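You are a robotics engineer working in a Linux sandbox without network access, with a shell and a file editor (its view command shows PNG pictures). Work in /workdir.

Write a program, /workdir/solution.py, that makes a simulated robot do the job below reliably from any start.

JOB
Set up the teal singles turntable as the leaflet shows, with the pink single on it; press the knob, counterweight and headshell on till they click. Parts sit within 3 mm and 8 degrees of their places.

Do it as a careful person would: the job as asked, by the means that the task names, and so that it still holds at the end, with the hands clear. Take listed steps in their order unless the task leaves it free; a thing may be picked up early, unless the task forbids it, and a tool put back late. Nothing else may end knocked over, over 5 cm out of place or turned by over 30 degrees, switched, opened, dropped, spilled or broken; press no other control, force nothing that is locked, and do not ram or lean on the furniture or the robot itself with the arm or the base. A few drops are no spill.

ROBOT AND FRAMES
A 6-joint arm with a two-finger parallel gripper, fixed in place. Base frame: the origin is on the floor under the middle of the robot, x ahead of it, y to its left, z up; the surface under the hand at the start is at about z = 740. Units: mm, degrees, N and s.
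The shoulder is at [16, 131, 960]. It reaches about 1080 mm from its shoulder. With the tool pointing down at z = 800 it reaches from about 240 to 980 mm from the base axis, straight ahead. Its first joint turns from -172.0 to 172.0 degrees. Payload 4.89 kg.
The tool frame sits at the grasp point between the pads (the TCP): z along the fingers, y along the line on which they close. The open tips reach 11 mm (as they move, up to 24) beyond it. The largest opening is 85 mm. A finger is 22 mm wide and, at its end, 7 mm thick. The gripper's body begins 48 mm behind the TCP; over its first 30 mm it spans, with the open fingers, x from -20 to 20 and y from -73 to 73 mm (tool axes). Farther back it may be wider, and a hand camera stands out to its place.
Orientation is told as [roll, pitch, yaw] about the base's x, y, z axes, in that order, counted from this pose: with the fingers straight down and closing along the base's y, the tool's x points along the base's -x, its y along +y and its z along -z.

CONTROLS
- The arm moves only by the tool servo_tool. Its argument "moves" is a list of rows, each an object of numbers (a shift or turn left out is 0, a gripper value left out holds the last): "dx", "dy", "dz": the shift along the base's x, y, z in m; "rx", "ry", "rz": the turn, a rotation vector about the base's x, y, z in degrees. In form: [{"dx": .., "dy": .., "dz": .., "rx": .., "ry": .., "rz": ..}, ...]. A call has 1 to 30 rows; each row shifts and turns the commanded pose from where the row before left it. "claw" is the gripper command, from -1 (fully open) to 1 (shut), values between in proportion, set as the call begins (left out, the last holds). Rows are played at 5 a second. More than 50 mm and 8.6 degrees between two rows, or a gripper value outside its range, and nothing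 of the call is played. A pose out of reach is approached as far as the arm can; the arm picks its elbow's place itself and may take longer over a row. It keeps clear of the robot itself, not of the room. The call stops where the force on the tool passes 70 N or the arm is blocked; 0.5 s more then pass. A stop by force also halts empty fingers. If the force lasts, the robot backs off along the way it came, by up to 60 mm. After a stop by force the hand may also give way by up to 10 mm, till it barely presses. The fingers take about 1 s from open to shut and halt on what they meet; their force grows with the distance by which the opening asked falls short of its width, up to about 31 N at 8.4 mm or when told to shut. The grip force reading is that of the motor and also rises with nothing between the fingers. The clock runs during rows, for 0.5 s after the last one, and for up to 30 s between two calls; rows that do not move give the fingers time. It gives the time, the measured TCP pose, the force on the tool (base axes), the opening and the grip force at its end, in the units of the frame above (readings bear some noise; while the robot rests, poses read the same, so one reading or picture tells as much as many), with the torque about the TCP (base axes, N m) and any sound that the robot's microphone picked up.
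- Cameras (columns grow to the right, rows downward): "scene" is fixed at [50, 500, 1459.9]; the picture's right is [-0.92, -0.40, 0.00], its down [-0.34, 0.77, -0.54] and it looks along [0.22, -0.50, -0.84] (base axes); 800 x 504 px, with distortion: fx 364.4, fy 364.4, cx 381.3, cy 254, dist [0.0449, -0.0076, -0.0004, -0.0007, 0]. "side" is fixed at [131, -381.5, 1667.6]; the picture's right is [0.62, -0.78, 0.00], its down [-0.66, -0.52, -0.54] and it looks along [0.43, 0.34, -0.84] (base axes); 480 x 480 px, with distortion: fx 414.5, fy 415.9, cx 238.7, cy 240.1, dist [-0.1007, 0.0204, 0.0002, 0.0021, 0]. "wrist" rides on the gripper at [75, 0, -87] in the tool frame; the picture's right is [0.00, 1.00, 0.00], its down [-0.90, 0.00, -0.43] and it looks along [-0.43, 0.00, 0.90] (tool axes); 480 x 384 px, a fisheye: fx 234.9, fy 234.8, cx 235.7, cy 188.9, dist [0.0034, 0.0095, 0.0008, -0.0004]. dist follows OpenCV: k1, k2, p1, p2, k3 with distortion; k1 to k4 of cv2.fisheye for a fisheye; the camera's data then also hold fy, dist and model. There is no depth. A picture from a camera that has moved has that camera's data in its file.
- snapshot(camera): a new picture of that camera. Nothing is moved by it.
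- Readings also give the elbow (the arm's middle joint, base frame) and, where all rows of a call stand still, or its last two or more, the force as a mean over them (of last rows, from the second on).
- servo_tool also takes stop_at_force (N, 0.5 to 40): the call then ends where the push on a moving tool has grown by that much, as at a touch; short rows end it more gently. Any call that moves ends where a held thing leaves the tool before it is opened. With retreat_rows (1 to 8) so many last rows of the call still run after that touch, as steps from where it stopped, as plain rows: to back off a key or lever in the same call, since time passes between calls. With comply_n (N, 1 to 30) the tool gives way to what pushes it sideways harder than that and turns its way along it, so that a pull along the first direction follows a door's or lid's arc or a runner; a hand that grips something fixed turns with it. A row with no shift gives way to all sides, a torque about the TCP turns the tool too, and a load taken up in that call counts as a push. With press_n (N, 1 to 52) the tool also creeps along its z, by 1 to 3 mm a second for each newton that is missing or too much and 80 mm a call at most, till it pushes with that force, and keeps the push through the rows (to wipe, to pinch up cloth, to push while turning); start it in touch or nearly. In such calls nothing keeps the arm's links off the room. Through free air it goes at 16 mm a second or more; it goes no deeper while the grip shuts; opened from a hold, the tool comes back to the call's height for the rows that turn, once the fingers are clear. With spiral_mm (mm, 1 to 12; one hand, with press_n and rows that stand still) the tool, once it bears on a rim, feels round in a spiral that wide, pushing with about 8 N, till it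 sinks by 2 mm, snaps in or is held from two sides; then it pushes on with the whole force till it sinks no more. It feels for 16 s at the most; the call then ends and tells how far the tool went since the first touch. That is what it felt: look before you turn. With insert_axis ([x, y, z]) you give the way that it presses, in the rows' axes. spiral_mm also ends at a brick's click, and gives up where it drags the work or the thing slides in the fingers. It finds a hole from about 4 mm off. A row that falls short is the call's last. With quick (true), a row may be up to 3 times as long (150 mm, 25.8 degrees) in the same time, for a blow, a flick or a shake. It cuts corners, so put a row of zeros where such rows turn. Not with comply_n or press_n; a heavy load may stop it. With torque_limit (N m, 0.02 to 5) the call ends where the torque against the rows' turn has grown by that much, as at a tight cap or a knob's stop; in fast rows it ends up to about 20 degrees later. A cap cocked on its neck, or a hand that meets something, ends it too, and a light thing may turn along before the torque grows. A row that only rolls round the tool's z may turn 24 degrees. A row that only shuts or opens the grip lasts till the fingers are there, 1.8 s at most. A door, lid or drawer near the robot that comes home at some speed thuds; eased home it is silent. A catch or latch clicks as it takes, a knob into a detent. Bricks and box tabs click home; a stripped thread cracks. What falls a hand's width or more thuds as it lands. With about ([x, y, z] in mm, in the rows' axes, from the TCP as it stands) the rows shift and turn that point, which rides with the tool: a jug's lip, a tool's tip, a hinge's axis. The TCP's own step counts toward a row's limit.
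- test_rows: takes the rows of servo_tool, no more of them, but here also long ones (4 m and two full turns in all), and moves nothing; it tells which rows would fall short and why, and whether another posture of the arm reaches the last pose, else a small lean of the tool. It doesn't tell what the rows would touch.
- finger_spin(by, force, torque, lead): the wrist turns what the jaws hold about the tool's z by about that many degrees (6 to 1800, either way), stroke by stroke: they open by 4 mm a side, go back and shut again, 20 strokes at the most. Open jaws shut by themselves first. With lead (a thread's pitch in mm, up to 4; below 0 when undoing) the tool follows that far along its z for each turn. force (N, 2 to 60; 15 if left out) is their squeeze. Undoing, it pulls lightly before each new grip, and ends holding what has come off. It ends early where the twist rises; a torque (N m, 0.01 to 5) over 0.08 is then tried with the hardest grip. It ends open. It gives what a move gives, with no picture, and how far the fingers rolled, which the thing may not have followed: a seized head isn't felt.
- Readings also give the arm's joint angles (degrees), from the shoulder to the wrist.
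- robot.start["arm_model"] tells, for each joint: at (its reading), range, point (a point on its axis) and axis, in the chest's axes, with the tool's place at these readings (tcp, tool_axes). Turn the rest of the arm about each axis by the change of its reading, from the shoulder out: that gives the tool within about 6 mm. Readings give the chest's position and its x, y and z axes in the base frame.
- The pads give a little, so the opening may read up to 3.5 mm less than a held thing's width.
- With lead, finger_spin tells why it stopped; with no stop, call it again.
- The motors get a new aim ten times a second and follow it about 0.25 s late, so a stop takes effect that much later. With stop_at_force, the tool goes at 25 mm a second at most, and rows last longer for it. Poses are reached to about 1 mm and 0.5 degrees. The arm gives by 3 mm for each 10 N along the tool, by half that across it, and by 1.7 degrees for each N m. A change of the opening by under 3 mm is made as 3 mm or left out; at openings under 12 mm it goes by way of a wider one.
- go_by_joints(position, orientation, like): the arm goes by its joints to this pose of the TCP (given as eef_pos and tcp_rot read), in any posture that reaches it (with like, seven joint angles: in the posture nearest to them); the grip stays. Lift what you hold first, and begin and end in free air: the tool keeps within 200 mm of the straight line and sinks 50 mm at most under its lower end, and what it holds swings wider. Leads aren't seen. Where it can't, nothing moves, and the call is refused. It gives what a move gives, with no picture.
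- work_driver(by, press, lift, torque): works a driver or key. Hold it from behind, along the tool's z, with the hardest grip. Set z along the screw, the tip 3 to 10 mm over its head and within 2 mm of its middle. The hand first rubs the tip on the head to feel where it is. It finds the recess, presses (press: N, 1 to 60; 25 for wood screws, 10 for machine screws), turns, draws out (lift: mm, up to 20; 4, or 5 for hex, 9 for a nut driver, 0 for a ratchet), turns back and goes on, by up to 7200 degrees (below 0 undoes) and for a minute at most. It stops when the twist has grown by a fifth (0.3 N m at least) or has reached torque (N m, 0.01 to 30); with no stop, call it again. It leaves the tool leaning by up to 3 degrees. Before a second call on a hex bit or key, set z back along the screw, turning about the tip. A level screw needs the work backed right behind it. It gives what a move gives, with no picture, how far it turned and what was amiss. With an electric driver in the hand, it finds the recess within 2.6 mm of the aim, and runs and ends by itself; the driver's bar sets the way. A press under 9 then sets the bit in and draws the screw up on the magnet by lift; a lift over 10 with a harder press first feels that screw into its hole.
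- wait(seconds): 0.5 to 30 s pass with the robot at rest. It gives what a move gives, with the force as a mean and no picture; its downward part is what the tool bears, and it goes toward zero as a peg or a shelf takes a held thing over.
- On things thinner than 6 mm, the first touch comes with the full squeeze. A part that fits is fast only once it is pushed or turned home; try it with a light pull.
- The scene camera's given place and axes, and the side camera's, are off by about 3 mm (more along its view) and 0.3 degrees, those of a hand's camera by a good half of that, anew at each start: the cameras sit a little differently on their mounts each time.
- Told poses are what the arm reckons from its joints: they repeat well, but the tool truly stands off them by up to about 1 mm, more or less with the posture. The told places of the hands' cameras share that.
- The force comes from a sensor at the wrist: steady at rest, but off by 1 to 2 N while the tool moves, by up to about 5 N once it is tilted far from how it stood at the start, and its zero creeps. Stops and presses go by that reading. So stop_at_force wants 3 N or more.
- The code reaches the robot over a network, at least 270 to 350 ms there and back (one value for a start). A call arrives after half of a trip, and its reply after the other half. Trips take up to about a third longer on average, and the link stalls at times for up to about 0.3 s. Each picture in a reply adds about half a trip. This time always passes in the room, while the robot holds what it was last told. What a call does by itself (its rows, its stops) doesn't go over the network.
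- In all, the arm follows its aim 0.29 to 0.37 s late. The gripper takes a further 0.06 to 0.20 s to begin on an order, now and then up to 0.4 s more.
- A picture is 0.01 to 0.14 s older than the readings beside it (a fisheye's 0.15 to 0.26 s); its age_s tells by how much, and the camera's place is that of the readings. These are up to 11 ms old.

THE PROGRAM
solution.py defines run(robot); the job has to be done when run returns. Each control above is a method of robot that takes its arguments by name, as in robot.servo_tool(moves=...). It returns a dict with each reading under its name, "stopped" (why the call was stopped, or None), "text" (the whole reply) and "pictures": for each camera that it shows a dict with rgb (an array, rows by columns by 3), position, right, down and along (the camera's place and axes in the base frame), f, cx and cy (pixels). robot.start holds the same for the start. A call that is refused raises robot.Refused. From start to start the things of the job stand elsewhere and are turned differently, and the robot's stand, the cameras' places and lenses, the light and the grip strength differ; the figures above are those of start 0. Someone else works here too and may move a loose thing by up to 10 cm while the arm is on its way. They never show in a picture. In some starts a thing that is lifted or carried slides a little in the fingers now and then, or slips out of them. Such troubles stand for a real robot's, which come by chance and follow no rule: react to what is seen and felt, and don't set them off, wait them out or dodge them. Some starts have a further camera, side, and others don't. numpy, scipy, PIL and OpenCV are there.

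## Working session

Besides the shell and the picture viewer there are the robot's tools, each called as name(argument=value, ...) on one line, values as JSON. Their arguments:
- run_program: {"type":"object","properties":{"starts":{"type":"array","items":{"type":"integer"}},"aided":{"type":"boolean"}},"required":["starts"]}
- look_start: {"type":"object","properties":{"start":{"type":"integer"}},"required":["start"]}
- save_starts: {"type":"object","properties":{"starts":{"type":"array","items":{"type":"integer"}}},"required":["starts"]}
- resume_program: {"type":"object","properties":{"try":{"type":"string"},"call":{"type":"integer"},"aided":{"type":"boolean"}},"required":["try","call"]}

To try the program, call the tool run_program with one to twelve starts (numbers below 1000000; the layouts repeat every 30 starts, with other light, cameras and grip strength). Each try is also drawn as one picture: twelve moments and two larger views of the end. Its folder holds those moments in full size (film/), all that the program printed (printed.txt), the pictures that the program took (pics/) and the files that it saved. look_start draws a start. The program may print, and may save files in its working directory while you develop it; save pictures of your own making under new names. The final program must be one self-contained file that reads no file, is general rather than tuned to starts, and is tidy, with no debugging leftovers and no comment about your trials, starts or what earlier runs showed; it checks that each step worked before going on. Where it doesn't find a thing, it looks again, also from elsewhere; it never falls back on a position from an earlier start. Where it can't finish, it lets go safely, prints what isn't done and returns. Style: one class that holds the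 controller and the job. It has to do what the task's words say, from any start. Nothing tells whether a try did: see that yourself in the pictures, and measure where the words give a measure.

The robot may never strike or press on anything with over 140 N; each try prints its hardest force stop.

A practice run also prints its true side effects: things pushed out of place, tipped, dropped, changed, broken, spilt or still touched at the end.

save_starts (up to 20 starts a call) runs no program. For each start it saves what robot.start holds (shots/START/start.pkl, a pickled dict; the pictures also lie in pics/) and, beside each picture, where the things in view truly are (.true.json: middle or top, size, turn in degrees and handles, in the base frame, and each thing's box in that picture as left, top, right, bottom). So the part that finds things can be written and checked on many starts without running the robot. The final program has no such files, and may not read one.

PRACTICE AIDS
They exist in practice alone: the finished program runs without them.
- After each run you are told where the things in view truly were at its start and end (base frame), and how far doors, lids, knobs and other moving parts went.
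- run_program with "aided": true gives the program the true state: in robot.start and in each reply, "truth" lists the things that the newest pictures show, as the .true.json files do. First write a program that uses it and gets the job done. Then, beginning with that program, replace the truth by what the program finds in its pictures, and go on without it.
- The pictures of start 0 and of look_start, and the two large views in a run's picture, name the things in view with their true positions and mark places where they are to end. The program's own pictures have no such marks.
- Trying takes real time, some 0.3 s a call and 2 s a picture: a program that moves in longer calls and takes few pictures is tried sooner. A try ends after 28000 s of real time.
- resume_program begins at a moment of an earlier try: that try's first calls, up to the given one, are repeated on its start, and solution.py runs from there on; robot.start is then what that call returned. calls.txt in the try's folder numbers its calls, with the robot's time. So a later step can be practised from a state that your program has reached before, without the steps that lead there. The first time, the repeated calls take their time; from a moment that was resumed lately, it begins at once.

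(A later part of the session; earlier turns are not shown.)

```bash
cd /workdir && cat src/c_*.py
```

```text
# ---------------------------------------------------------------- pictures

# Lightness, warmth and tint of each surface against the table's colour: means, then spreads.
TONES = {
    'table': ((0.03, 0, 0), (0.16, 0.018, 0.015)),
    'felt': ((-0.33, 0.157, 0.005), (0.16, 0.025, 0.017)),
    'wood': ((-0.2, 0.25, 0.01), (0.27, 0.06, 0.025)),
    'cream': ((0.05, 0.075, -0.012), (0.18, 0.027, 0.017)),
    'steel': ((-0.05, 0, 0.003), (0.17, 0.05, 0.022)),
    'black': ((-1.1, 0, 0.005), (0.25, 0.045, 0.032)),
    'shade': ((-0.85, 0.12, 0), (0.25, 0.08, 0.04)),
    'gold': ((-0.45, 0.83, -0.24), (0.22, 0.2, 0.08)),
    'orange': ((-0.45, 0.8, 0.13), (0.2, 0.15, 0.07)),
    'red': ((-0.95, 0.45, 0.58), (0.2, 0.15, 0.2)),
    'pink': ((-0.13, 0.04, 0.7), (0.16, 0.06, 0.15)),
    'teal': ((-0.22, -0.15, -0.33), (0.18, 0.05, 0.08)),
}
WIDE, NARROW = (10, 8, 6, 4, 3, 2, 2, 1.5), (4, 3, 2, 2, 1.5, 1.5)
AXES = [Z] + [(turn(Z, yaw) @ turn(Y, tilt))[:3, 2] for tilt, step in ((35, 60), (90, 30))
              for yaw in range(0, 6 * step, step)]
LEVEL = np.diag([0, 0, 1e4, 1e5, 1e5, 0])
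TO_TONE = np.float32([[1 / 3, 1 / 3, 1 / 3], [0.5, 0.366, -0.866], [0.866, -1.366, 0.5]])


def table_colour(rgb):
    """The colour of the bright, plain surface that fills most of a picture taken from high above."""
    pixels = cv2.resize(rgb[10:220, 30:450], None, fx=0.25, fy=0.25, interpolation=cv2.INTER_AREA).reshape(-1, 3) + 1.0
    pixels = pixels[(pixels.max(1) < 252) & (pixels.max(1) < 1.3 * pixels.min(1))]
    return np.median(pixels[pixels.sum(1) >= np.percentile(pixels.sum(1), 60)], 0).astype(np.float32)


def felt_cast(view, board):
    """The factor on each colour by which the felt in a view differs from its known tone."""
    shape = MODELS['board']
    uv, shown = to_pixels(view, apply(board, shape.skin[shape.skin[:, 5] > 0.5, :3]))
    miss = sample(view.colour, uv[shown]) - TONES['felt'][0]
    miss = np.median(miss[(np.abs(miss) < (0.4, 0.07, 0.07)).all(1)], 0) * (0, 1.1, 1.1)
    return np.exp(np.linalg.solve(TO_TONE, miss)).astype(np.float32)


def exposed(rgb, white):
    """The table's colour at this picture's exposure, judged by whatever table, felt or deck it shows."""
    colour = np.log(cv2.resize(rgb[10:300, 100:380], (56, 58), interpolation=cv2.INTER_AREA) / white + 0.05) @ TO_TONE.T
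    levels = [np.zeros(1)]
    for name, lit in (('table', 0.05), ('felt', -0.33), ('teal', -0.23)):
        mean, spread = TONES[name]
        like = (np.abs(colour[..., 1:] - mean[1:]) < 2 * np.array(spread[1:])).all(-1)
        levels.append(colour[like & (colour[..., 0] > np.percentile(colour[..., 0], 90) - 0.7), 0] - lit)
    return white * np.float32(np.exp(np.median(np.concatenate(levels))))


def make_view(picture, mount, white, tool, gap):
    """Prepares a picture of the hand camera; mount is the correction to its told place."""
    rgb = picture['rgb'].astype(np.float32)
    rgb /= exposed(rgb, white)
    u, _, v = np.linalg.svd(np.array([picture['right'], picture['down'], picture['along']], float).T)
    told = pose(u @ v, picture['position'])
    lab = cv2.GaussianBlur(cv2.cvtColor(np.clip(0.72 * rgb, 0, 1), cv2.COLOR_RGB2Lab), (0, 0), 0.6)
    lab *= np.float32([1, 1.5, 1.5])
    colour = np.log(cv2.GaussianBlur(rgb, (0, 0), 0.7) + 0.05) @ TO_TONE.T
    small = np.clip(cv2.resize(colour, None, fx=0.25, fy=0.25, interpolation=cv2.INTER_AREA) * (50, 200, 200) + 150, 0, 255)
    around = (cv2.medianBlur(small.round().astype(np.uint8), 35) - np.float32(150)) / np.float32([50, 200, 200])
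    view = SimpleNamespace(told=told, T=told @ mount, dist=picture['dist'], size=np.array(rgb.shape[1::-1]),
                           focal=np.array([picture['f'], picture['fy']]), centre=np.array([picture['cx'], picture['cy']]),
                           across=cv2.Scharr(lab, -1, 1, 0) / 32, downward=cv2.Scharr(lab, -1, 0, 1) / 32,
                           colour=colour, around=cv2.resize(around, rgb.shape[1::-1]), likelihoods={},
                           hand=[(tool, s) for s in hand(round(gap)).solids])
    view.clear = 1 - cover(view, view.hand, 4).astype(np.float32)
    return view


def to_pixels(view, points):
    """Projects base-frame points into a fisheye view; also returns which of them it shows."""
    q = (np.asarray(points, float) - view.T[:3, 3]) @ view.T[:3, :3]
    r = np.maximum(np.sqrt(q[..., 0] ** 2 + q[..., 1] ** 2), 1e-9)
    theta = np.arctan2(r, q[..., 2])
    t2, k = np.minimum(theta * theta, 2), view.dist
    scale = theta * (1 + t2 * (k[0] + t2 * (k[1] + t2 * (k[2] + t2 * k[3])))) / r
    u, v = (q[..., i] * scale * view.focal[i] + view.centre[i] for i in (0, 1))
    return np.stack([u, v], -1), (theta < 1.08) & (u > 4) & (v > 4) & (u < view.size[0] - 5) & (v < view.size[1] - 5)


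def sample(image, uv):
    """An image's values at pixel places of any shape."""
    n = uv.size // 2
    places = np.zeros(((n // 256 + 1) * 256, 2), np.float32)
    places[:n] = uv.reshape(-1, 2)
    values = cv2.remap(image, places.reshape(-1, 256, 2), None, cv2.INTER_LINEAR, borderMode=cv2.BORDER_REPLICATE)
    return values.reshape(len(places), -1)[:n].reshape(uv.shape[:-1] + image.shape[2:])


def cover(view, placed, grow):
    """The pixels that (pose, solid) pairs cover, widened by grow."""
    mask = np.zeros(view.size[::-1], np.uint8)
    for T, solid in placed:
        uv = to_pixels(view, apply(T, solid.rim))[0]
        cv2.fillConvexPoly(mask, cv2.convexHull(uv.round().astype(np.int32)), 1)
    return cv2.dilate(mask, np.ones((2 * grow + 1,) * 2, np.uint8)) > 0


def likelihood(view, tone):
    """How well each pixel's colour suits a tone; the tone None is the colour of its wider surroundings."""
    if tone not in view.likelihoods:
        mean, spread = TONES[tone] if tone else (view.around, (0.16, 0.022, 0.018))
        miss = (view.colour - np.float32(mean)) / np.float32(spread)
        miss[..., 0] = np.maximum(miss[..., 0], -0.45 * miss[..., 0])
        misfit = cv2.transform(miss ** 2, np.ones((1, 3)))
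        view.likelihoods[tone] = -4.5 * np.log1p(misfit / 6) - np.float32(np.log(np.prod(spread)))
    return view.likelihoods[tone]


def scene_for(name, view, where, held=False):
    """A view set up for seeking one thing among the known others: what hides it, and the odds of its tones."""
    shape = MODELS[name]
    others = [(T, s) for other, T in where.items() if other != name for s in MODELS[other].solids]
    bare = np.ones(view.size[::-1], np.uint8)
    if 'board' in where and name != 'board':
        corners = apply(where['board'], [(-164, -414, 0), (164, -414, 0), (164, 414, 0), (-164, 414, 0)])
        edge = np.vstack([line(corners[i - 1], corners[i])[:, :3] for i in range(4)])
        cv2.fillPoly(bare, [to_pixels(view, edge)[0].round().astype(np.int32)], 0)
    ground = np.where(bare > 0, likelihood(view, 'table'), np.float32(0)).clip(2)
    if shape.radius < 50:
        ground = np.maximum(ground, likelihood(view, None))
    for tone in {s.tone for _, s in others} - {None}:
        mask = cover(view, [(T, s) for T, s in others if s.tone == tone or (tone, s.tone) == ('wood', 'felt')], 2)
        if mask.any():
            ground = np.where(mask, np.maximum(ground, likelihood(view, tone)), ground)
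    clear = np.ones_like(view.clear) if held else view.clear
    own = np.stack([likelihood(view, tone) for tone in shape.palette])
    least = np.float32([[[-2 - np.log(np.prod(TONES[tone][1]))]] for tone in shape.palette])
    odds = np.clip((own - ground) / 2.5, np.clip((own - least) / 2 - 0.25, -1, -0.25), 1)
    odds = np.maximum(odds - (own.max(0) - own) / 3, -1) * clear
    return SimpleNamespace(**{**vars(view), 'clear': clear}, odds=odds, blockers=pack(others + view.hand * held))


# ---------------------------------------------------------------- fitting models to pictures

def outline(shape, T, view):
    """The edge points of a thing at T that a view shows: places, pixels and normals in the picture."""
    eye = apply(inverse(T), view.T[:3, 3])
    rows = [shape.edges]
    for s in shape.solids:
        if s.round and s.drawn and s.half[2] > 1.4:
            e = (eye - s.T[:3, 3]) @ s.T[:3, :3]
            slope = (s.top - s.half[0]) / (2 * s.half[2])
            cosine = ((s.top + s.half[0]) / 2 + slope * e[2]) / max(np.hypot(e[0], e[1]), 1e-6)
            for side in (-1, 1) if abs(cosine) < 1 else ():
                a = np.arctan2(e[1], e[0]) + side * np.arccos(cosine)
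                out = np.array([np.cos(a), np.sin(a), 0])
                rows.append(line(*apply(s.T, [out * s.half[0] - s.half[2] * Z, out * s.top + s.half[2] * Z])))
    rows = np.vstack(rows)
    rows = rows[~hidden(shape.body, rows[:, :3], eye)]
    points = apply(T, rows[:, :3])
    uv, shown = to_pixels(view, points)
    tangent = to_pixels(view, points + 0.2 * rows[:, 3:] @ T[:3, :3].T)[0] - uv
    shown &= (sample(view.clear, uv) > 0.99) & ~hidden(view.blockers, points + 1.5 * unit(view.T[:3, 3] - points),
                                                       view.T[:3, 3], 0)
    return points[shown], uv[shown], unit(tangent[shown]) @ np.array([[0, 1], [-1, 0]])


def find_edges(view, uv, normal, reach):
    """Searches along each normal for a colour edge; returns its offset in pixels and its strength."""
    step = 0.5 if reach < 4 else 1.0
    offsets = np.arange(-reach - step, reach + 1.5 * step, step)
    places = uv[:, None] + offsets[None, :, None] * normal[:, None]
    dx, dy, nx, ny = sample(view.across, places), sample(view.downward, places), normal[:, None, :1], normal[:, None, 1:]
    square, along = np.linalg.norm(dx * nx + dy * ny, axis=2), np.linalg.norm(dx * ny - dy * nx, axis=2)
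    inner = square[:, 1:-1]
    strength = np.maximum(inner - 0.7 * along[:, 1:-1] - 0.5, 0) * ((inner >= square[:, :-2]) & (inner >= square[:, 2:]))
    strength = strength / (strength + 2.5)
    best = np.argmax(strength * np.exp(-(offsets[1:-1] / reach) ** 2), 1)
    i = np.arange(len(uv))
    a, b, c = square[i, best], square[i, best + 1], square[i, best + 2]
    return offsets[best + 1] + step * np.clip(0.5 * (a - c) / np.minimum(a - 2 * b + c, -1e-6), -1, 1), strength[i, best]


def edge_equations(shape, T, view, reach, pivot):
    """How each edge's offset answers to a shift of the thing and a turn about pivot; offsets; weights."""
    points, uv, normal = outline(shape, T, view)
    offset, strength = find_edges(view, uv, normal, reach)
    pull = ((to_pixels(view, points[:, None] + 0.1 * np.eye(3))[0] - uv[:, None]) * normal[:, None]).sum(2) / 0.1
    weight = strength / (1 + (offset / (0.3 * reach)) ** 2)
    return np.c_[pull, np.radians(np.cross(points - pivot, pull))], offset, weight


def moved(T, step, pivot):
    return shift(step[:3]) @ about(pivot, turn(step[3:], 1)) @ T


def fit(shape, T, views, reaches=NARROW, prior=None):
    """Refines a thing's pose on its edges. prior is (pose, 6 x 6 stiffness of shift and turn)."""
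    for reach in reaches:
        pivot = apply(T, shape.middle)
        H, g = np.diag([0.3] * 3 + [0.03] * 3), np.zeros(6)
        for view in views:
            J, offset, weight = edge_equations(shape, T, view, reach, pivot)
            H, g = H + (J.T * weight) @ J, g + (J.T * weight) @ offset
        if prior is not None:
            P, stiffness = prior
            H = H + stiffness
            g = g + stiffness @ np.r_[apply(P, shape.middle) - pivot, rotation_vector(P[:3, :3] @ T[:3, :3].T)]
        T = moved(T, np.linalg.solve(H, g), pivot)
    return T


def edge_marks(shape, T, view):
    """For each edge point in sight, how well the picture has an edge just there."""
    offset, strength = find_edges(view, *outline(shape, T, view)[1:], 2)
    return strength * np.exp(-(offset / 0.9) ** 2)


def support(shape, T, view):
    """How far a view bears a pose out: the share of the thing in sight, and how well tones and edges agree."""
    points, eye = apply(T, shape.skin[:, :3]), view.T[:3, 3]
    towards = unit(eye - points)
    facing = (towards * (shape.skin[:, 3:] @ T[:3, :3].T)).sum(1).clip(0)
    facing *= ~hidden(shape.body, shape.skin[:, :3], apply(inverse(T), eye))
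    uv, shown = to_pixels(view, points)
    shown &= (facing > 0) & (sample(view.clear, uv) > 0.99)
    shown[shown] = ~hidden(view.blockers, (points + 1.5 * towards)[shown], eye, 0)
    u, v = uv[shown].round().astype(int).T
    area = facing[shown].sum()
    tones = facing[shown] @ view.odds[shape.tones[shown], v, u]
    edges = edge_marks(shape, T, view)
    return SimpleNamespace(share=area / max(facing.sum(), 1), tones=tones / max(area, 1), edges=edges.sum() / (len(edges) + 1),
                           score=2 * (tones - 0.15 * area) / len(points) + 3 * (edges - 0.2).sum() / (len(shape.edges) + 20))


def tone_scores(shape, poses, views, count=220):
    """A quick score by tones alone, for many poses at once."""
    pick = np.random.default_rng(0).permutation(len(shape.skin))[:count]
    turned = poses[:, :3, :3].transpose(0, 2, 1)
    points, normals = shape.skin[pick, :3] @ turned + poses[:, None, :3, 3], shape.skin[pick, 3:] @ turned
    total = np.zeros(len(poses))
    for view in views:
        facing = (normals @ unit(view.T[:3, 3] - points[:, 0])[..., None])[..., 0].clip(0)
        uv, shown = to_pixels(view, points)
        uv = (uv * shown[..., None] + 0.5).astype(int)
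        total += (view.odds[shape.tones[pick], uv[..., 1], uv[..., 0]] * facing * shown).sum(1)
    lowest = points[..., 2].min(1)
    afloat = np.abs(lowest[:, None] - (TABLE_Z, BOARD_Z + 1, DECK_Z + 4)).min(1)
    return 4 * total / len(pick) - len(views) * (0.04 * (afloat - 2).clip(0, 6) + 0.1 * (TABLE_Z - 1 - lowest).clip(0))


def climb(shape, poses, views, free, rounds=8, tries=24):
    """Improves each pose by random steps that shrink; free weighs the three shifts and the three turns."""
    rng = np.random.default_rng(1)
    arms = np.sqrt((np.cross((shape.hull - shape.heart)[:, None], np.eye(3)) ** 2).sum(2).mean(0))
    scale = (2.5 + shape.radius / 10) * np.r_[1, 1, 1, np.degrees(1.3 / arms)] * free
    for k in range(rounds):
        steps = rng.normal(size=(len(poses) * tries, 6)) * scale * 0.8 ** k * (rng.random((len(poses) * tries, 6)) < 0.5)
        steps[::tries] = 0
        trials = np.repeat(poses, tries, 0)
        turned = trials[:, :3, :3] @ Rotation.from_rotvec(steps[:, 3:], degrees=True).as_matrix()
        trials[:, :3, 3] += steps[:, :3] + (trials[:, :3, :3] - turned) @ shape.heart
        trials[:, :3, :3] = turned
        scores = tone_scores(shape, trials, views).reshape(-1, tries)
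        poses = trials[scores.argmax(1) + tries * np.arange(len(poses))]
    return poses, scores.max(1)


def lying(shape, poses, floor):
    """The poses moved up or down to touch a level floor."""
    poses = poses.copy()
    poses[:, 2, 3] = floor - (poses[:, 2, :3] @ shape.hull.T).min(1)
    return poses


def settled(shape, T, solids):
    """The pose lowered from a little above until the thing meets the table or one of the solids."""
    T = shift(0, 0, 12) @ T
    for _ in range(5):
        points = apply(T, shape.hull[::3])
        T = shift(0, 0, -min(distance(solids, points).min(), points[:, 2].min() - TABLE_Z)) @ T
    return T


def differ(shape, A, B):
    """How far two poses of a thing are apart, in mm and degrees, its symmetry aside."""
    gap = float(np.linalg.norm(apply(A, shape.heart) - apply(B, shape.heart)))
    return gap, angle_between(A[:3, 2], B[:3, 2]) if shape.symmetric else apart(A, B)[1]


def distinct(shape, poses, scores, count):
    kept = []
    for T in poses[np.argsort(-scores)[:150]]:
        if len(kept) < count and all(max(np.divide(differ(shape, T, other), (12, 20))) > 1 for other in kept):
            kept.append(T)
    return np.array(kept)


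def spots(shape, views, centre, half, heights, barred, count):
    """The places in a region, within reach and outside the barred solids, that look most like a thing in all views."""
    xs, ys = (np.arange(c - h, c + h, max(3, shape.radius / 6)) for c, h in zip(centre, half))
    grid = np.stack(np.meshgrid(xs, ys, heights), -1).reshape(-1, 3)
    grid = grid[(distance(barred, grid) > 0) & (np.hypot(*grid.T[:2]) < 1100)]
    total, seen = np.zeros(len(grid)), np.full(len(grid), 1.0)
    for view in views:
        scale = min(0.5, 1.2 * max(view.T[2, 3] - heights[0], 80) / view.focal[0] * 4 / shape.radius)
        blur = 0.55 * scale * shape.radius * view.focal[0] / (1.2 * max(view.T[2, 3] - heights[0], 80))
        small = cv2.resize(view.odds[shape.telling].max(0).clip(0), None, fx=scale, fy=scale, interpolation=cv2.INTER_AREA)
        uv, shown = to_pixels(view, grid)
        blob = cv2.GaussianBlur(small, (0, 0), blur) - 0.8 * cv2.GaussianBlur(small, (0, 0), 3 * blur)
        shown = shown * sample(view.clear, uv)
        total += shown * sample(blob, (uv + 0.5) * scale - 0.5)
        seen += shown
    merit, found = total / seen, []
    for _ in range(count):
        found.append(grid[merit.argmax()])
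        merit[np.linalg.norm((grid - found[-1])[:, :2], axis=1) < 2.2 * shape.radius] = -9
    return found


@lru_cache(None)
def attitudes(name):
    """The ways a thing may lie, as poses with its heart at the origin."""
    rolls = {'base': [0], 'single': (0, 8, 16, 24), 'platter': (-16, 0, 16)}.get(
        name, range(0, 181, 30) if MODELS[name].symmetric else range(0, 360, 45))
    pitches = {'tonearm': (-50, -36, -23, -12, -5, 0, 6, 13, 19, 28, 38, 48, 60), 'platter': (-16, 0, 16)}.get(name, [0])
    leans = np.array([turn(X, pitch) @ turn(Y, roll) @ shift(-MODELS[name].heart) for roll in rolls for pitch in pitches])
    return np.vstack([turn(Z, yaw) @ leans for yaw in range(0, 360, 6 if name == 'tonearm' else 15)])


def twins(name):
    """Moves of a thing after which it may look much the same."""
    shape = MODELS[name]
    if name == 'tonearm':
        return [about(TUBE_Z * Z, turn(Y, roll)) for roll in range(30, 360, 30)]
    if name == 'base':
        return [turn(Z, 180)] + [shift(9 * way * axis) for way in (-1, 1) for axis in (X, Y)]
    axes = [] if shape.radius > 50 else [X] if shape.symmetric else [X, Y, Z]
    return [about(shape.heart, turn(axis, 180)) for axis in axes]


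def steadied(shape, found, near, views):
    """Prefers lying flat, or on the side, to a slight lean that the views don't insist on."""
    axis = found.T[:3, 2]
    upright = abs(axis[2]) > 0.7
    steady = Z * np.sign(axis[2]) if upright else unit(axis * (1, 1, 0))
    if angle_between(axis, steady) > 12 or not (upright or shape.symmetric):
        return found
    T = about(apply(found.T, shape.middle), swing(axis, steady)) @ found.T
    locked = np.eye(3)[:2] if upright else np.cross(Z, steady)[None]
    stiffness = np.zeros((6, 6))
    stiffness[3:, 3:] = 1e4 * locked.T @ locked
    flat = judged(shape, fit(shape, T, near, prior=(T, stiffness)), views)
    return flat if flat.score > found.score - 0.1 * abs(found.score) else found


def seek(name, views, places):
    """The best pose of a thing near each of the places, with its support; the best of them comes first."""
    shape, level = MODELS[name], name == 'base'
    small = shape.radius < 50

    def polished(T, reaches=NARROW):
        return judged(shape, fit(shape, T, near, reaches, (T, LEVEL) if level else None), views)

    results = []
    for place in places:
        near = [view for view in views if to_pixels(view, place)[1]] or views
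        poses = shift(place) @ attitudes(name)
        poses = np.vstack([poses] + [lying(shape, poses, floor) for floor in (TABLE_Z, BOARD_Z, DECK_Z)
                                     if small and -5 < place[2] - floor < 40])
        poses = distinct(shape, poses, tone_scores(shape, poses, near, 110), 6 if shape.symmetric else 14)
        poses, scores = climb(shape, poses, near, (1, 1, not level, not level, not level, 1))
        if results and scores.max() < 0.1 * len(near):
            continue
        starts = list(distinct(shape, poses, scores, 2 if level or small and shape.symmetric else 5))
        if small and shape.symmetric:
            middle = shift(apply(starts[0], shape.middle))
            starts += [settled(shape, middle @ swing(Z, axis) @ shift(-shape.middle), near[0].blockers) for axis in AXES]
        if level:
            starts += [shift(x, y, 0) @ starts[0] @ turn(Z, yaw) for x, y, yaw in product((-28, -14, 0, 14, 28), (-9, 9), (-4, 4))]
        rough = sorted((polished(T, (5, 4, 3) if small else WIDE) for T in starts), key=lambda f: -f.score)[:3]
        best = max((polished(f.T) for f in rough), key=lambda f: f.score)
        for _ in range(2):
            best = max([polished(best.T @ twin) for twin in twins(name)] + [polished(best.T)], key=lambda f: f.score)
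        results.append(steadied(shape, best, near, views))
    return sorted(results, key=lambda f: -f.score)


def bore_shows(T, views):
    """How far the views show a dark bore in the underside of the knob at T, and none in its top."""
    total = 0
    for view, (z, outward) in product(views, ((0, -1), (16, 1))):
        (ring_uv, shown), (middle_uv, _) = (to_pixels(view, apply(T, ring(radius, z)[:, :3])) for radius in (7, 1.2))
        middle, eye = apply(T, z * Z), view.T[:3, 3]
        facing = outward * T[:3, 2] @ unit(eye - middle)
        if facing > 0.25 and shown.all() and not hidden(view.blockers, middle, eye)[0]:
            darker = np.median(sample(view.colour, ring_uv)[:, 0]) - np.median(sample(view.colour, middle_uv)[:, 0])
            total -= outward * facing * (darker - 0.25)
    return total


def right_way_up(name, found, views):
    """Tells the two ends of the hub or the knob apart, which look much alike."""
    if name not in ('hub', 'knob'):
        return found
    shape = MODELS[name]
    flipped = judged(shape, fit(shape, found.T @ twins(name)[0], views), views)
    wrong = flipped.score > found.score + 0.05 if name == 'hub' else bore_shows(found.T, views) < 0
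    return flipped if wrong else found


def judged(shape, T, views):
    marks = [support(shape, T, view) for view in views]
    share = sum(m.share for m in marks) + 0.2
    return SimpleNamespace(T=T, marks=marks, score=sum(m.score for m in marks),
                           tones=sum(m.share * m.tones for m in marks) / share,
                           edges=sum(m.share * m.edges for m in marks) / share)


def find_board(view):
    """The pose of the felt board in a view from high above, with its support."""
    view = scene_for('board', view, {})
    felt = view.odds[0].clip(0) - (likelihood(view, 'table') > 6) * view.clear
    cell, best = 5, (-np.inf, None)
    grid = np.stack(np.meshgrid(np.arange(-90, 91), np.arange(-160, 161), [0]), -1)[:, :, 0] * cell
    for yaw in range(-20, 21, 4):
        frame = shift(760, 0, BOARD_Z) @ turn(Z, yaw)
        uv, shown = to_pixels(view, apply(frame, grid))
        merit = cv2.blur(sample(felt, uv) * shown, (340 // cell + 1, 840 // cell + 1), borderType=cv2.BORDER_CONSTANT)
        best = max(best, (merit.max(), frame @ shift(grid.reshape(-1, 3)[merit.argmax()])), key=lambda b: b[0])
    return judged(MODELS['board'], fit(MODELS['board'], best[1], [view], WIDE, (best[1], LEVEL)), [view])


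def calibrate(things, mount):
    """The hand camera's mount that best suits several level things, each (shape, pose, views), and their poses."""
    poses, n = [T for _, T, _ in things], 6 * len(things)
    firmness = np.diag([0.3] * 3 + [3] * 3)
    for reach in (5, 4, 3, 2, 2, 1.5, 1.5):
        H, g = np.eye(n + 6) * 0.01, np.zeros(n + 6)
        H[n:, n:] += firmness
        g[n:] = -firmness @ np.r_[mount[:3, 3], rotation_vector(mount[:3, :3])]
        for k, (shape, start, views) in enumerate(things):
            pivot, own = apply(poses[k], shape.middle), np.arange(6 * k, 6 * k + 6)
            H[np.ix_(own, own)] += np.diag([0, 0, 10, 1e4, 1e4, 0])
            g[own[2]] += 10 * (start[2, 3] - poses[k][2, 3])
            for view in views:
                view.T = view.told @ mount
                J, offset, weight = edge_equations(shape, poses[k], view, reach, pivot)
                lever = np.radians(np.cross(pivot - view.T[:3, 3], J[:, :3]))
                J = np.c_[J, -J[:, :3] @ view.T[:3, :3], -(J[:, 3:] + lever) @ view.T[:3, :3]]
                both = np.r_[own, n:n + 6]
                H[np.ix_(both, both)] += (J.T * weight) @ J
                g[both] += (J.T * weight) @ offset
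        steps = np.linalg.solve(H, g).reshape(-1, 6)
        poses = [moved(T, step, apply(T, thing[0].middle)) for T, step, thing in zip(poses, steps, things)]
        mount = mount @ moved(np.eye(4), steps[-1], np.zeros(3))
    return mount, poses
```

```bash
cd /workdir && cat src/d_*.py
```

```text
# ---------------------------------------------------------------- where the parts go

def seat(host, place, way, length, clicks=False):
    """A part's place on its host, the way it goes on there and over what length."""
    return SimpleNamespace(host=host, T=place, way=way, length=length, clicks=clicks)


SEATS = {
    'wheel': seat('base', shift(*WHEEL_PIN, -0.3), -Z, 9),
    'hub': seat('base', shift(*SPINDLE, 1), -Z, 24),
    'platter': seat('base', shift(*SPINDLE, 3.6), -Z, 30),
    'knob': seat('base', shift(*KNOB_SHAFT, -0.3), -Z, 10, clicks=True),
    'adapter': seat('base', shift(*SPINDLE, 19.2), -Z, 14),
    'tonearm': seat('base', shift(*POST, 11), -Z, 24),
    'headshell': seat('tonearm', shift(0, -115.6, TUBE_Z), Y, 8, clicks=True),
    'weight': seat('tonearm', shift(0, 29, TUBE_Z) @ ALONG_Y, -Y, 21, clicks=True),
    'single': seat('base', shift(*SPINDLE, 19.6), -Z, 14),
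}
# The attitudes in which a part may be laid down, the most useful first. From a steep one the headshell tips upright.
RESTS = {'hub': [turn(X, 48)], 'wheel': [np.eye(4)], 'platter': [np.eye(4)], 'single': [np.eye(4)], 'weight': [ALONG_Y],
         'knob': [np.eye(4), ALONG_Y], 'adapter': [np.eye(4), ALONG_Y],
         'tonearm': [turn(X, 13), turn(Y, 90), turn(Y, -90)],
         'headshell': [np.eye(4), turn(X, -40), shift(0, 0, 12) @ turn(X, -62), turn(Y, 90), turn(Y, -90)]}
SPINS = np.array([turn(Z, yaw) for yaw in range(0, 360, 15)])


def alike(name):
    """The turns of a part, in its own frame, that make no difference."""
    turns = SPINS if MODELS[name].symmetric else SPINS[::12] if name == 'platter' else SPINS[:1]
    if name == 'wheel':
        turns = np.vstack([turns, about(MODELS[name].heart, turn(X, 180)) @ turns])
    return turns


def nearest_alike(name, T, other):
    """Of the poses that are as good as T, the one turned most like the other."""
    poses = T @ alike(name)
    T = poses[(poses[:, :3, :3] * other[:3, :3]).sum((1, 2)).argmax()]
    if MODELS[name].symmetric:
        T = T @ turn(Z, heading(other[:3, 0] @ T[:3, :3]))
    return T


# ---------------------------------------------------------------- planning grips and ways

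def site(width, frames, contact, cost=0.0, betas=range(-180, 180, 10)):
    """A place to grip: frames whose y is the closing line, and the points between the pads, 1 mm apart."""
    return SimpleNamespace(width=width, frames=np.array(frames), contact=contact, cost=cost, betas=betas)


def stretch(length, axis):
    return (np.arange(round(length)) - (round(length) - 1) / 2)[:, None] * axis


def round_site(radius, low, high, cost=0.0, frame=np.eye(4), step=360, betas=range(-180, 180, 10)):
    frames = [frame @ turn(Z, yaw) @ shift(0, 0, (low + high) / 2) @ DOWN for yaw in range(0, 360, step)]
    return site(2 * radius, frames, stretch(high - low, Z), cost, betas)


def flat_site(low, high, radius, cost=2.0):
    """A grip on the two faces of a round part."""
    return site(high - low, [shift(0, 0, (low + high) / 2) @ ALONG_Y], np.vstack([stretch(2 * radius, X), stretch(2 * radius, Z)]),
                cost, (0,))


SITES = {
    'wheel': [round_site(15, 0, 10), flat_site(0, 10, 14)],
    'hub': [round_site(3.4, 9, 30), round_site(24.7, 0, 9), round_site(4, -22, 0, 0.5)],
    'knob': [round_site(11, 0, 16), flat_site(0, 16, 10)],
    'adapter': [round_site(18.7, 0, 8), flat_site(0, 13, 14)],
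    'weight': [round_site(12.8, -9, 9), flat_site(-9, 9, 12)],
    'tonearm': [round_site(10.5, 12, 40, step=90), round_site(10.5, 2, 23, 0.3, step=90),
                round_site(3.7, -58, -26, 2, shift(0, 0, TUBE_Z) @ ALONG_Y, 15, (-105, -90, -75, 75, 90, 105))],
    'headshell': [site(15.8, [shift(0, -21, -2) @ turn(Z, yaw) @ DOWN for yaw in (90, -90)],
                       np.vstack([stretch(24, X), stretch(12, Z)])),
                  site(42.7, [shift(0, -14.3, 1) @ turn(Z, yaw) @ DOWN for yaw in (0, 180)],
                       np.vstack([stretch(5, X), stretch(5, Z)]), 1.5),
                  site(15.6, [shift(0, -21, -3.9) @ ALONG_Y], np.vstack([stretch(15, X), stretch(24, Z)]), 2)],
}
PLATTER_WIDTH, PLATTER_OPENING = 55, 78
SINGLE_WIDTH, SINGLE_OPENING = 72, 79
PINCH, PINCH_OPENING, OVER_CONE = 9.5, 18, (*SPINDLE, 30)


def crowding(world, tools, points):
    """For each tool pose a cost that grows as its points near the solids; it is infinite where they may touch."""
    margin = 1 + 0.03 * (points[:, 2].max() - points[:, 2])
    costs = [np.zeros(0)]
    for first in range(0, len(tools), 500):
        batch = tools[first:first + 500]
        slack = (distances(world, apply_each(batch, points)).reshape(-1, len(batch), len(points)) - margin).min(2)
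        costs.append(np.where(slack.min(0) < 0, np.inf, ((1 - slack / 5).clip(0) ** 2).sum(0)))
    return np.concatenate(costs)


@lru_cache(None)
def grips(name):
    """Sets of ways to hold a part: the tool's poses in the part's frame with their costs, width and openings."""
    if name == 'platter':
        betas = np.arange(-12, 13, 4)
        tools = np.array([shift(0, 0, 13) @ turn(X, beta) @ turn(Z, 90) @ DOWN @ shift(0, 0, 9.5 - tip_reach(PLATTER_WIDTH))
                          for beta in betas])
        return [SimpleNamespace(tools=tools, costs=np.abs(betas) / 20, width=PLATTER_WIDTH, openings=[PLATTER_OPENING])]
    if name == 'single':
        tool = shift(0, 87.5 - SINGLE_WIDTH / 2, 2.2 + tip_reach(SINGLE_WIDTH)) @ DOWN
        return [SimpleNamespace(tools=np.array([tool, tool @ turn(Z, 180)]), costs=np.zeros(2), width=SINGLE_WIDTH,
                                openings=[SINGLE_OPENING])]
    sets = []
    for s in SITES[name]:
        tip = tip_reach(s.width)
        offsets = np.array([turn(Y, beta) @ shift(aside, 0, depth - tip) for beta in s.betas for aside in range(-9, 10, 3)
                            for depth in (*range(-3, 10), 11, 13, 16, 19)])
        x, _, z = apply_each(np.linalg.inv(offsets), s.contact).transpose(2, 0, 1)
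        touch = (np.minimum(11 - np.abs(x), tip - z) / 2).clip(0, 1).sum(1)
        costs = s.cost + 8 / touch.clip(1) + (x.mean(1) / 10) ** 2
        tools = (s.frames[:, None] @ offsets[touch > 3]).reshape(-1, 4, 4)
        costs = np.tile(costs[touch > 3], len(s.frames))
        costs += crowding(pack([(np.eye(4), part) for part in MODELS[name].bulk]), tools, hand(round(s.width + 8)).corners)
        sets.append(SimpleNamespace(tools=tools[costs < 9], costs=costs[costs < 9], width=s.width,
                                    openings=[s.width + 18, s.width + 10]))
    return sets


def nearby(placed, point, reach):
    return pack([entry for entry, d in zip(placed, distances(pack(placed), point)[:, 0]) if d < reach])


def lean_costs(tools, steep):
    """For each tool pose a cost that grows as it leans or turns its camera away from the robot."""
    tilt = np.degrees(np.arccos(-tools[:, 2, 2].clip(-1, 1)))
    facing = (unit(tools[:, :2, 0]) * unit(tools[:, :2, 3])).sum(1)
    return np.where(tilt < 68, (tilt / steep) ** 2 + 0.15 * (1 + facing), np.inf)


def rough_costs(placed, parts, held, steep):
    """For each grip of a set and each pose of the part, a quick lower bound on the cost of standing there."""
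    tools = (parts[None] @ held.tools[:, None]).reshape(-1, 4, 4)
    costs = lean_costs(tools, steep)
    fine = np.isfinite(costs)
    costs[fine] += crowding(nearby(placed, parts[0, :3, 3], 90), tools[fine], hand(round(held.width)).corners)
    return costs.reshape(len(held.tools), len(parts))


def arm_cost(world, tool, wrist=1):
    """What it costs the arm to hold a tool pose; infinite where it can't, or where its wrist would touch."""
    joints = arm_joints(tool, wrist)
    if joints is None or distance(world, arm_pose(joints)[1]).min() < 66:
        return np.inf
    room = np.minimum(joints - JOINT_RANGE[:, 0], JOINT_RANGE[:, 1] - joints)
    return ((1 - np.r_[room, abs(joints[4]) - 12] / 25).clip(0) ** 2).sum()


def stand_cost(world, tool, width, opening, steps):
    """The cost of a tool pose beyond its rough one: shut, open, and shifted by each of the steps."""
    moves = [shift(step) @ tool for step in steps]
    cost = arm_cost(world, tool) + max(arm_cost(world, T) for T in moves) / 2
    if cost < np.inf:
        cost += crowding(world, tool[None], hand(round(width)).points)[0] / 4
    if cost < np.inf:
        cost += crowding(world, np.array([tool] + moves), hand(round(opening)).points).max() / 2
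    return cost


def place_cost(world, tool, width, opening, back):
    return stand_cost(world, tool, width, opening, [back, back + 25 * Z, -15 * tool[:3, 2], -45 * tool[:3, 2]])


def cheapest(bounds, evaluate, limit):
    """The best of at most limit options, taken in the order of their lower bounds; evaluate gives (cost, result)."""
    best = (np.inf, None)
    for i in np.argsort(bounds)[:limit]:
        if bounds[i] >= best[0] - 0.05:
            break
        best = min(best, evaluate(i), key=lambda option: option[0])
    return best


def plan_grip(name, T, placed, goals, back):
    """The best grip for taking a part from T to one of the goal poses, which it enters from back; None if none does."""
    world, body, starts = pack(placed), MODELS[name].body, T @ alike(name)

    def picking(held, grip, k, rough):
        tool = starts[k] @ grip
        steps = [-d * tool[:3, 2] for d in (12, 25, 45)] + [40 * Z]
        options = [(rough + 0.4 * i + stand_cost(world, tool, held.width, opening, steps), (starts[k], opening))
                   for i, opening in enumerate(held.openings)]
        return min(options, key=lambda option: option[0])

    def placing(held, grip, k, rough):
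        return rough + place_cost(world, goals[k] @ grip, held.width, held.openings[-1], back), goals[k]

    def best_of(held):
        at_start, at_goal = rough_costs(placed, starts, held, 45), rough_costs(placed, goals, held, 35)

        def both(i):
            grip = held.tools[i]
            ways = grip @ np.array([shift(0, 0, -d) for d in (0, 8, 20)])
            if name in SITES and np.isinf(crowding(body, ways, hand(round(held.width + 7)).points)).any():
                return np.inf, None
            goal_cost, goal = cheapest(at_goal[i], lambda k: placing(held, grip, k, at_goal[i, k]), 8)
            if goal is None:
                return np.inf, None
            pick_cost, pick = cheapest(at_start[i], lambda k: picking(held, grip, k, at_start[i, k]), 8)
            cost = held.costs[i] + pick_cost + goal_cost
            return cost, pick and SimpleNamespace(cost=cost, grip=grip, width=held.width, start=pick[0], opening=pick[1],
                                                  release=held.openings[-1])
        bounds = held.costs + at_start.min(1) + at_goal.min(1)
        first = cheapest(bounds, both, 25)
        return first if first[1] else cheapest(bounds, both, 250)

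    return min((best_of(held) for held in grips(name)), key=lambda option: option[0])[1]


def plan_place(held, placed, goals, back):
    """Of the goal poses the best one for a part that is in the hand already; None if the grip suits none."""
    world, tools = pack(placed), goals @ inverse(held.T)
    world.half -= 1
    leans = lean_costs(tools, 35)
    return cheapest(leans, lambda k: (leans[k] + place_cost(world, tools[k], held.width, held.release, back), goals[k]), 48)[1]


def level_tool(centre, yaw, pitch, roll):
    """The tool pinching the single's edge: it points along yaw at the centre, its fingers above and below."""
    return (shift(centre) @ turn(Z, yaw) @ shift(PINCH - 87.5, 0, 0) @ turn(Y, 90 + pitch) @ turn(Z, roll)
            @ shift(0, 0, -tip_reach(2)))


def drawn_back(tool):
    return shift(-30 * unit(tool[:3, 2] * (1, 1, 0))) @ tool


def plan_pinch(T, placed, centre):
    """The best way to pinch the single at T and bring it over a centre; None if there is none."""
    world, middle = pack(placed), apply(T, MODELS['single'].middle)

    def stance(point, pitches, wrist, roll, placing):
        best = (np.inf, 0, 0)
        for pitch, yaw in ((pitch, yaw) for pitch in pitches for yaw in range(-150, 151, 10)):
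            tool = level_tool(point, yaw, pitch, roll)
            above = shift((20 + 2.7 * pitch) * Z) @ tool if placing else level_tool(point + 30 * Z, yaw, 0, roll)
            poses = [tool, drawn_back(tool), above]
            cost = (pitch / 12) ** 2
            if cost < best[0]:
                cost += max(arm_cost(world, P, wrist) for P in poses)
            if cost < best[0]:
                best = min(best, (cost + crowding(world, np.array(poses), hand(PINCH_OPENING).points).max(), yaw, pitch))
        return SimpleNamespace(cost=best[0], yaw=best[1], pitch=best[2], wrist=wrist, roll=roll)

    plans = []
    for roll in (90, -90):
        picks = [stance(middle, range(8, 27, 3), wrist, roll, False) for wrist in (1, -1)]
        places = [stance(centre, range(0, 28, 3), wrist, roll, True) for wrist in (1, -1)]
        plans += [SimpleNamespace(pick=pick, place=place, cost=pick.cost + place.cost + abs(pick.yaw - place.yaw) / 80
                                  + 3 * (pick.wrist != place.wrist)) for pick in picks for place in places]
    best = min(plans, key=lambda plan: plan.cost)
    return best if best.cost < np.inf else None


def roomy_spot(shape, T, board, placed):
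    """A spot with room around it, on the board or the table before it and not far from a part at T."""
    reach = shape.size / 2
    grid = apply(board, [(x, y, -10 * (x < -170)) for x in range(-240, 120, 15) for y in range(-390, 391, 15)
                         if abs(x + 170) > reach + 8])
    things = pack([(P, s) for P, s in placed if s is not TABLE and s.tone != 'felt'])
    room = distance(things, grid + 10 * Z).clip(None, reach + 80)
    awkward = 25 * (grid[:, 2] < BOARD_Z - 5) + 0.5 * (np.abs(np.hypot(*grid.T[:2]) - 660) - 120).clip(0)
    return grid[(room - awkward - 0.1 * np.linalg.norm(grid - T[:3, 3], axis=1)).argmax()]


def rests(name, attitude, spot):
    """For each of a dozen headings, the like poses of a part that lies in an attitude at a spot."""
    shape = MODELS[name]
    spins = alike(name)[::3] if shape.symmetric else alike(name)
    return [lying(shape, shift(spot) @ yaw @ attitude @ shift(-shape.middle) @ spins, spot[2] + attitude[2, 3])
            for yaw in SPINS[::2]]


def viewpoint(world, others, target, yaw, near):
    """A free tool pose from which the camera sees a target past the other things, along about this yaw, or None."""
    for aside, farther, pitch in product((0, 20, -20, 40, -40), (0, 25, 60), (20, 5)):
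        T = tool_at((0, 0, 0), yaw + aside, pitch)
        T = shift(target - apply(T @ HAND_CAMERA, (near + farther) * Z)) @ T
        eye = apply(T, HAND_CAMERA[:3, 3])
        if (arm_cost(world, T) < 1 and distance(world, apply(T, hand(85).points)).min() > 15
                and not hidden(others, target + 25 * unit(eye - target), eye)[0]):
            return T
    return None


def raised(T, height, wrist):
    """The pose lifted to a height, and drawn in as far as the arm's reach needs."""
    for pull in (0, 15, 30, 60, 100) if height > T[2, 3] else ():
        above = shift((height - T[2, 3]) * Z - pull * unit(T[:3, 3] * (1, 1, 0))) @ T
        if arm_joints(above, wrist) is not None:
            return above
    return T


def lowered(world, sweep, points, most):
    """The tool poses of a sweep, each let down as far as it and its neighbours stay clear."""
    def drop(T, housings):
        for by in np.arange(0, most, 8):
            down = -(by + 8) * Z
            if distance(world, apply(T, points) + down).min() < 17 or distance(world, housings + down).min() < 68:
                return by
        return most

    drops = minimum_filter1d([drop(*stance) for stance in sweep], 3)
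    return [shift(-by * Z) @ T for by, (T, _) in zip(drops, sweep)]


def route(world, start, goal, points, wrist, low):
    """Legs of poses that take the tool, with the points it carries, clear from start to goal; None if none do.

    A low route keeps close above whatever it passes.
    """
    ends = [distance(world, apply(T, points)).min() for T in (start, goal)]
    for lift in (0, 15, 30, 50, 75, 100, 140, 200, 280) if ends[1] > 0 else ():
        height = min(start[2, 3], goal[2, 3]) + lift
        A, B = raised(start, height, wrist), raised(goal, height, wrist)
        first, last = arm_joints(A, wrist, slack=8), arm_joints(B, wrist, slack=8)
        if first is None or last is None:
            continue
        count = int(max(apart(A, B)[0] / 42, apart(A, B)[1] / 7.5, np.abs(last - first).max() / 9)) + 1
        sweep = [arm_pose(first + t * (last - first)) for t in np.linspace(0, 1, 2 * count + 1)]
        path = [blend(start, A, 0.5)] + [T for T, _ in sweep] + [blend(B, goal, 0.5)]
        needs = [min(14, ends[0] - 1 + 0.2 * sum(apart(T, start)), ends[1] - 1 + 0.2 * sum(apart(T, goal))) for T in path]
        if (all(distance(world, housings).min() > 64 for _, housings in sweep)
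                and all(distance(world, apply(T, points)).min() > need for T, need in zip(path, needs))):
            if low:
                return [lowered(world, sweep, points, lift) + [goal]]
            return [[A]] * (A is not start) + [[T for T, _ in sweep[2::2]]] + [[goal]] * (B is not goal)
    return None
```

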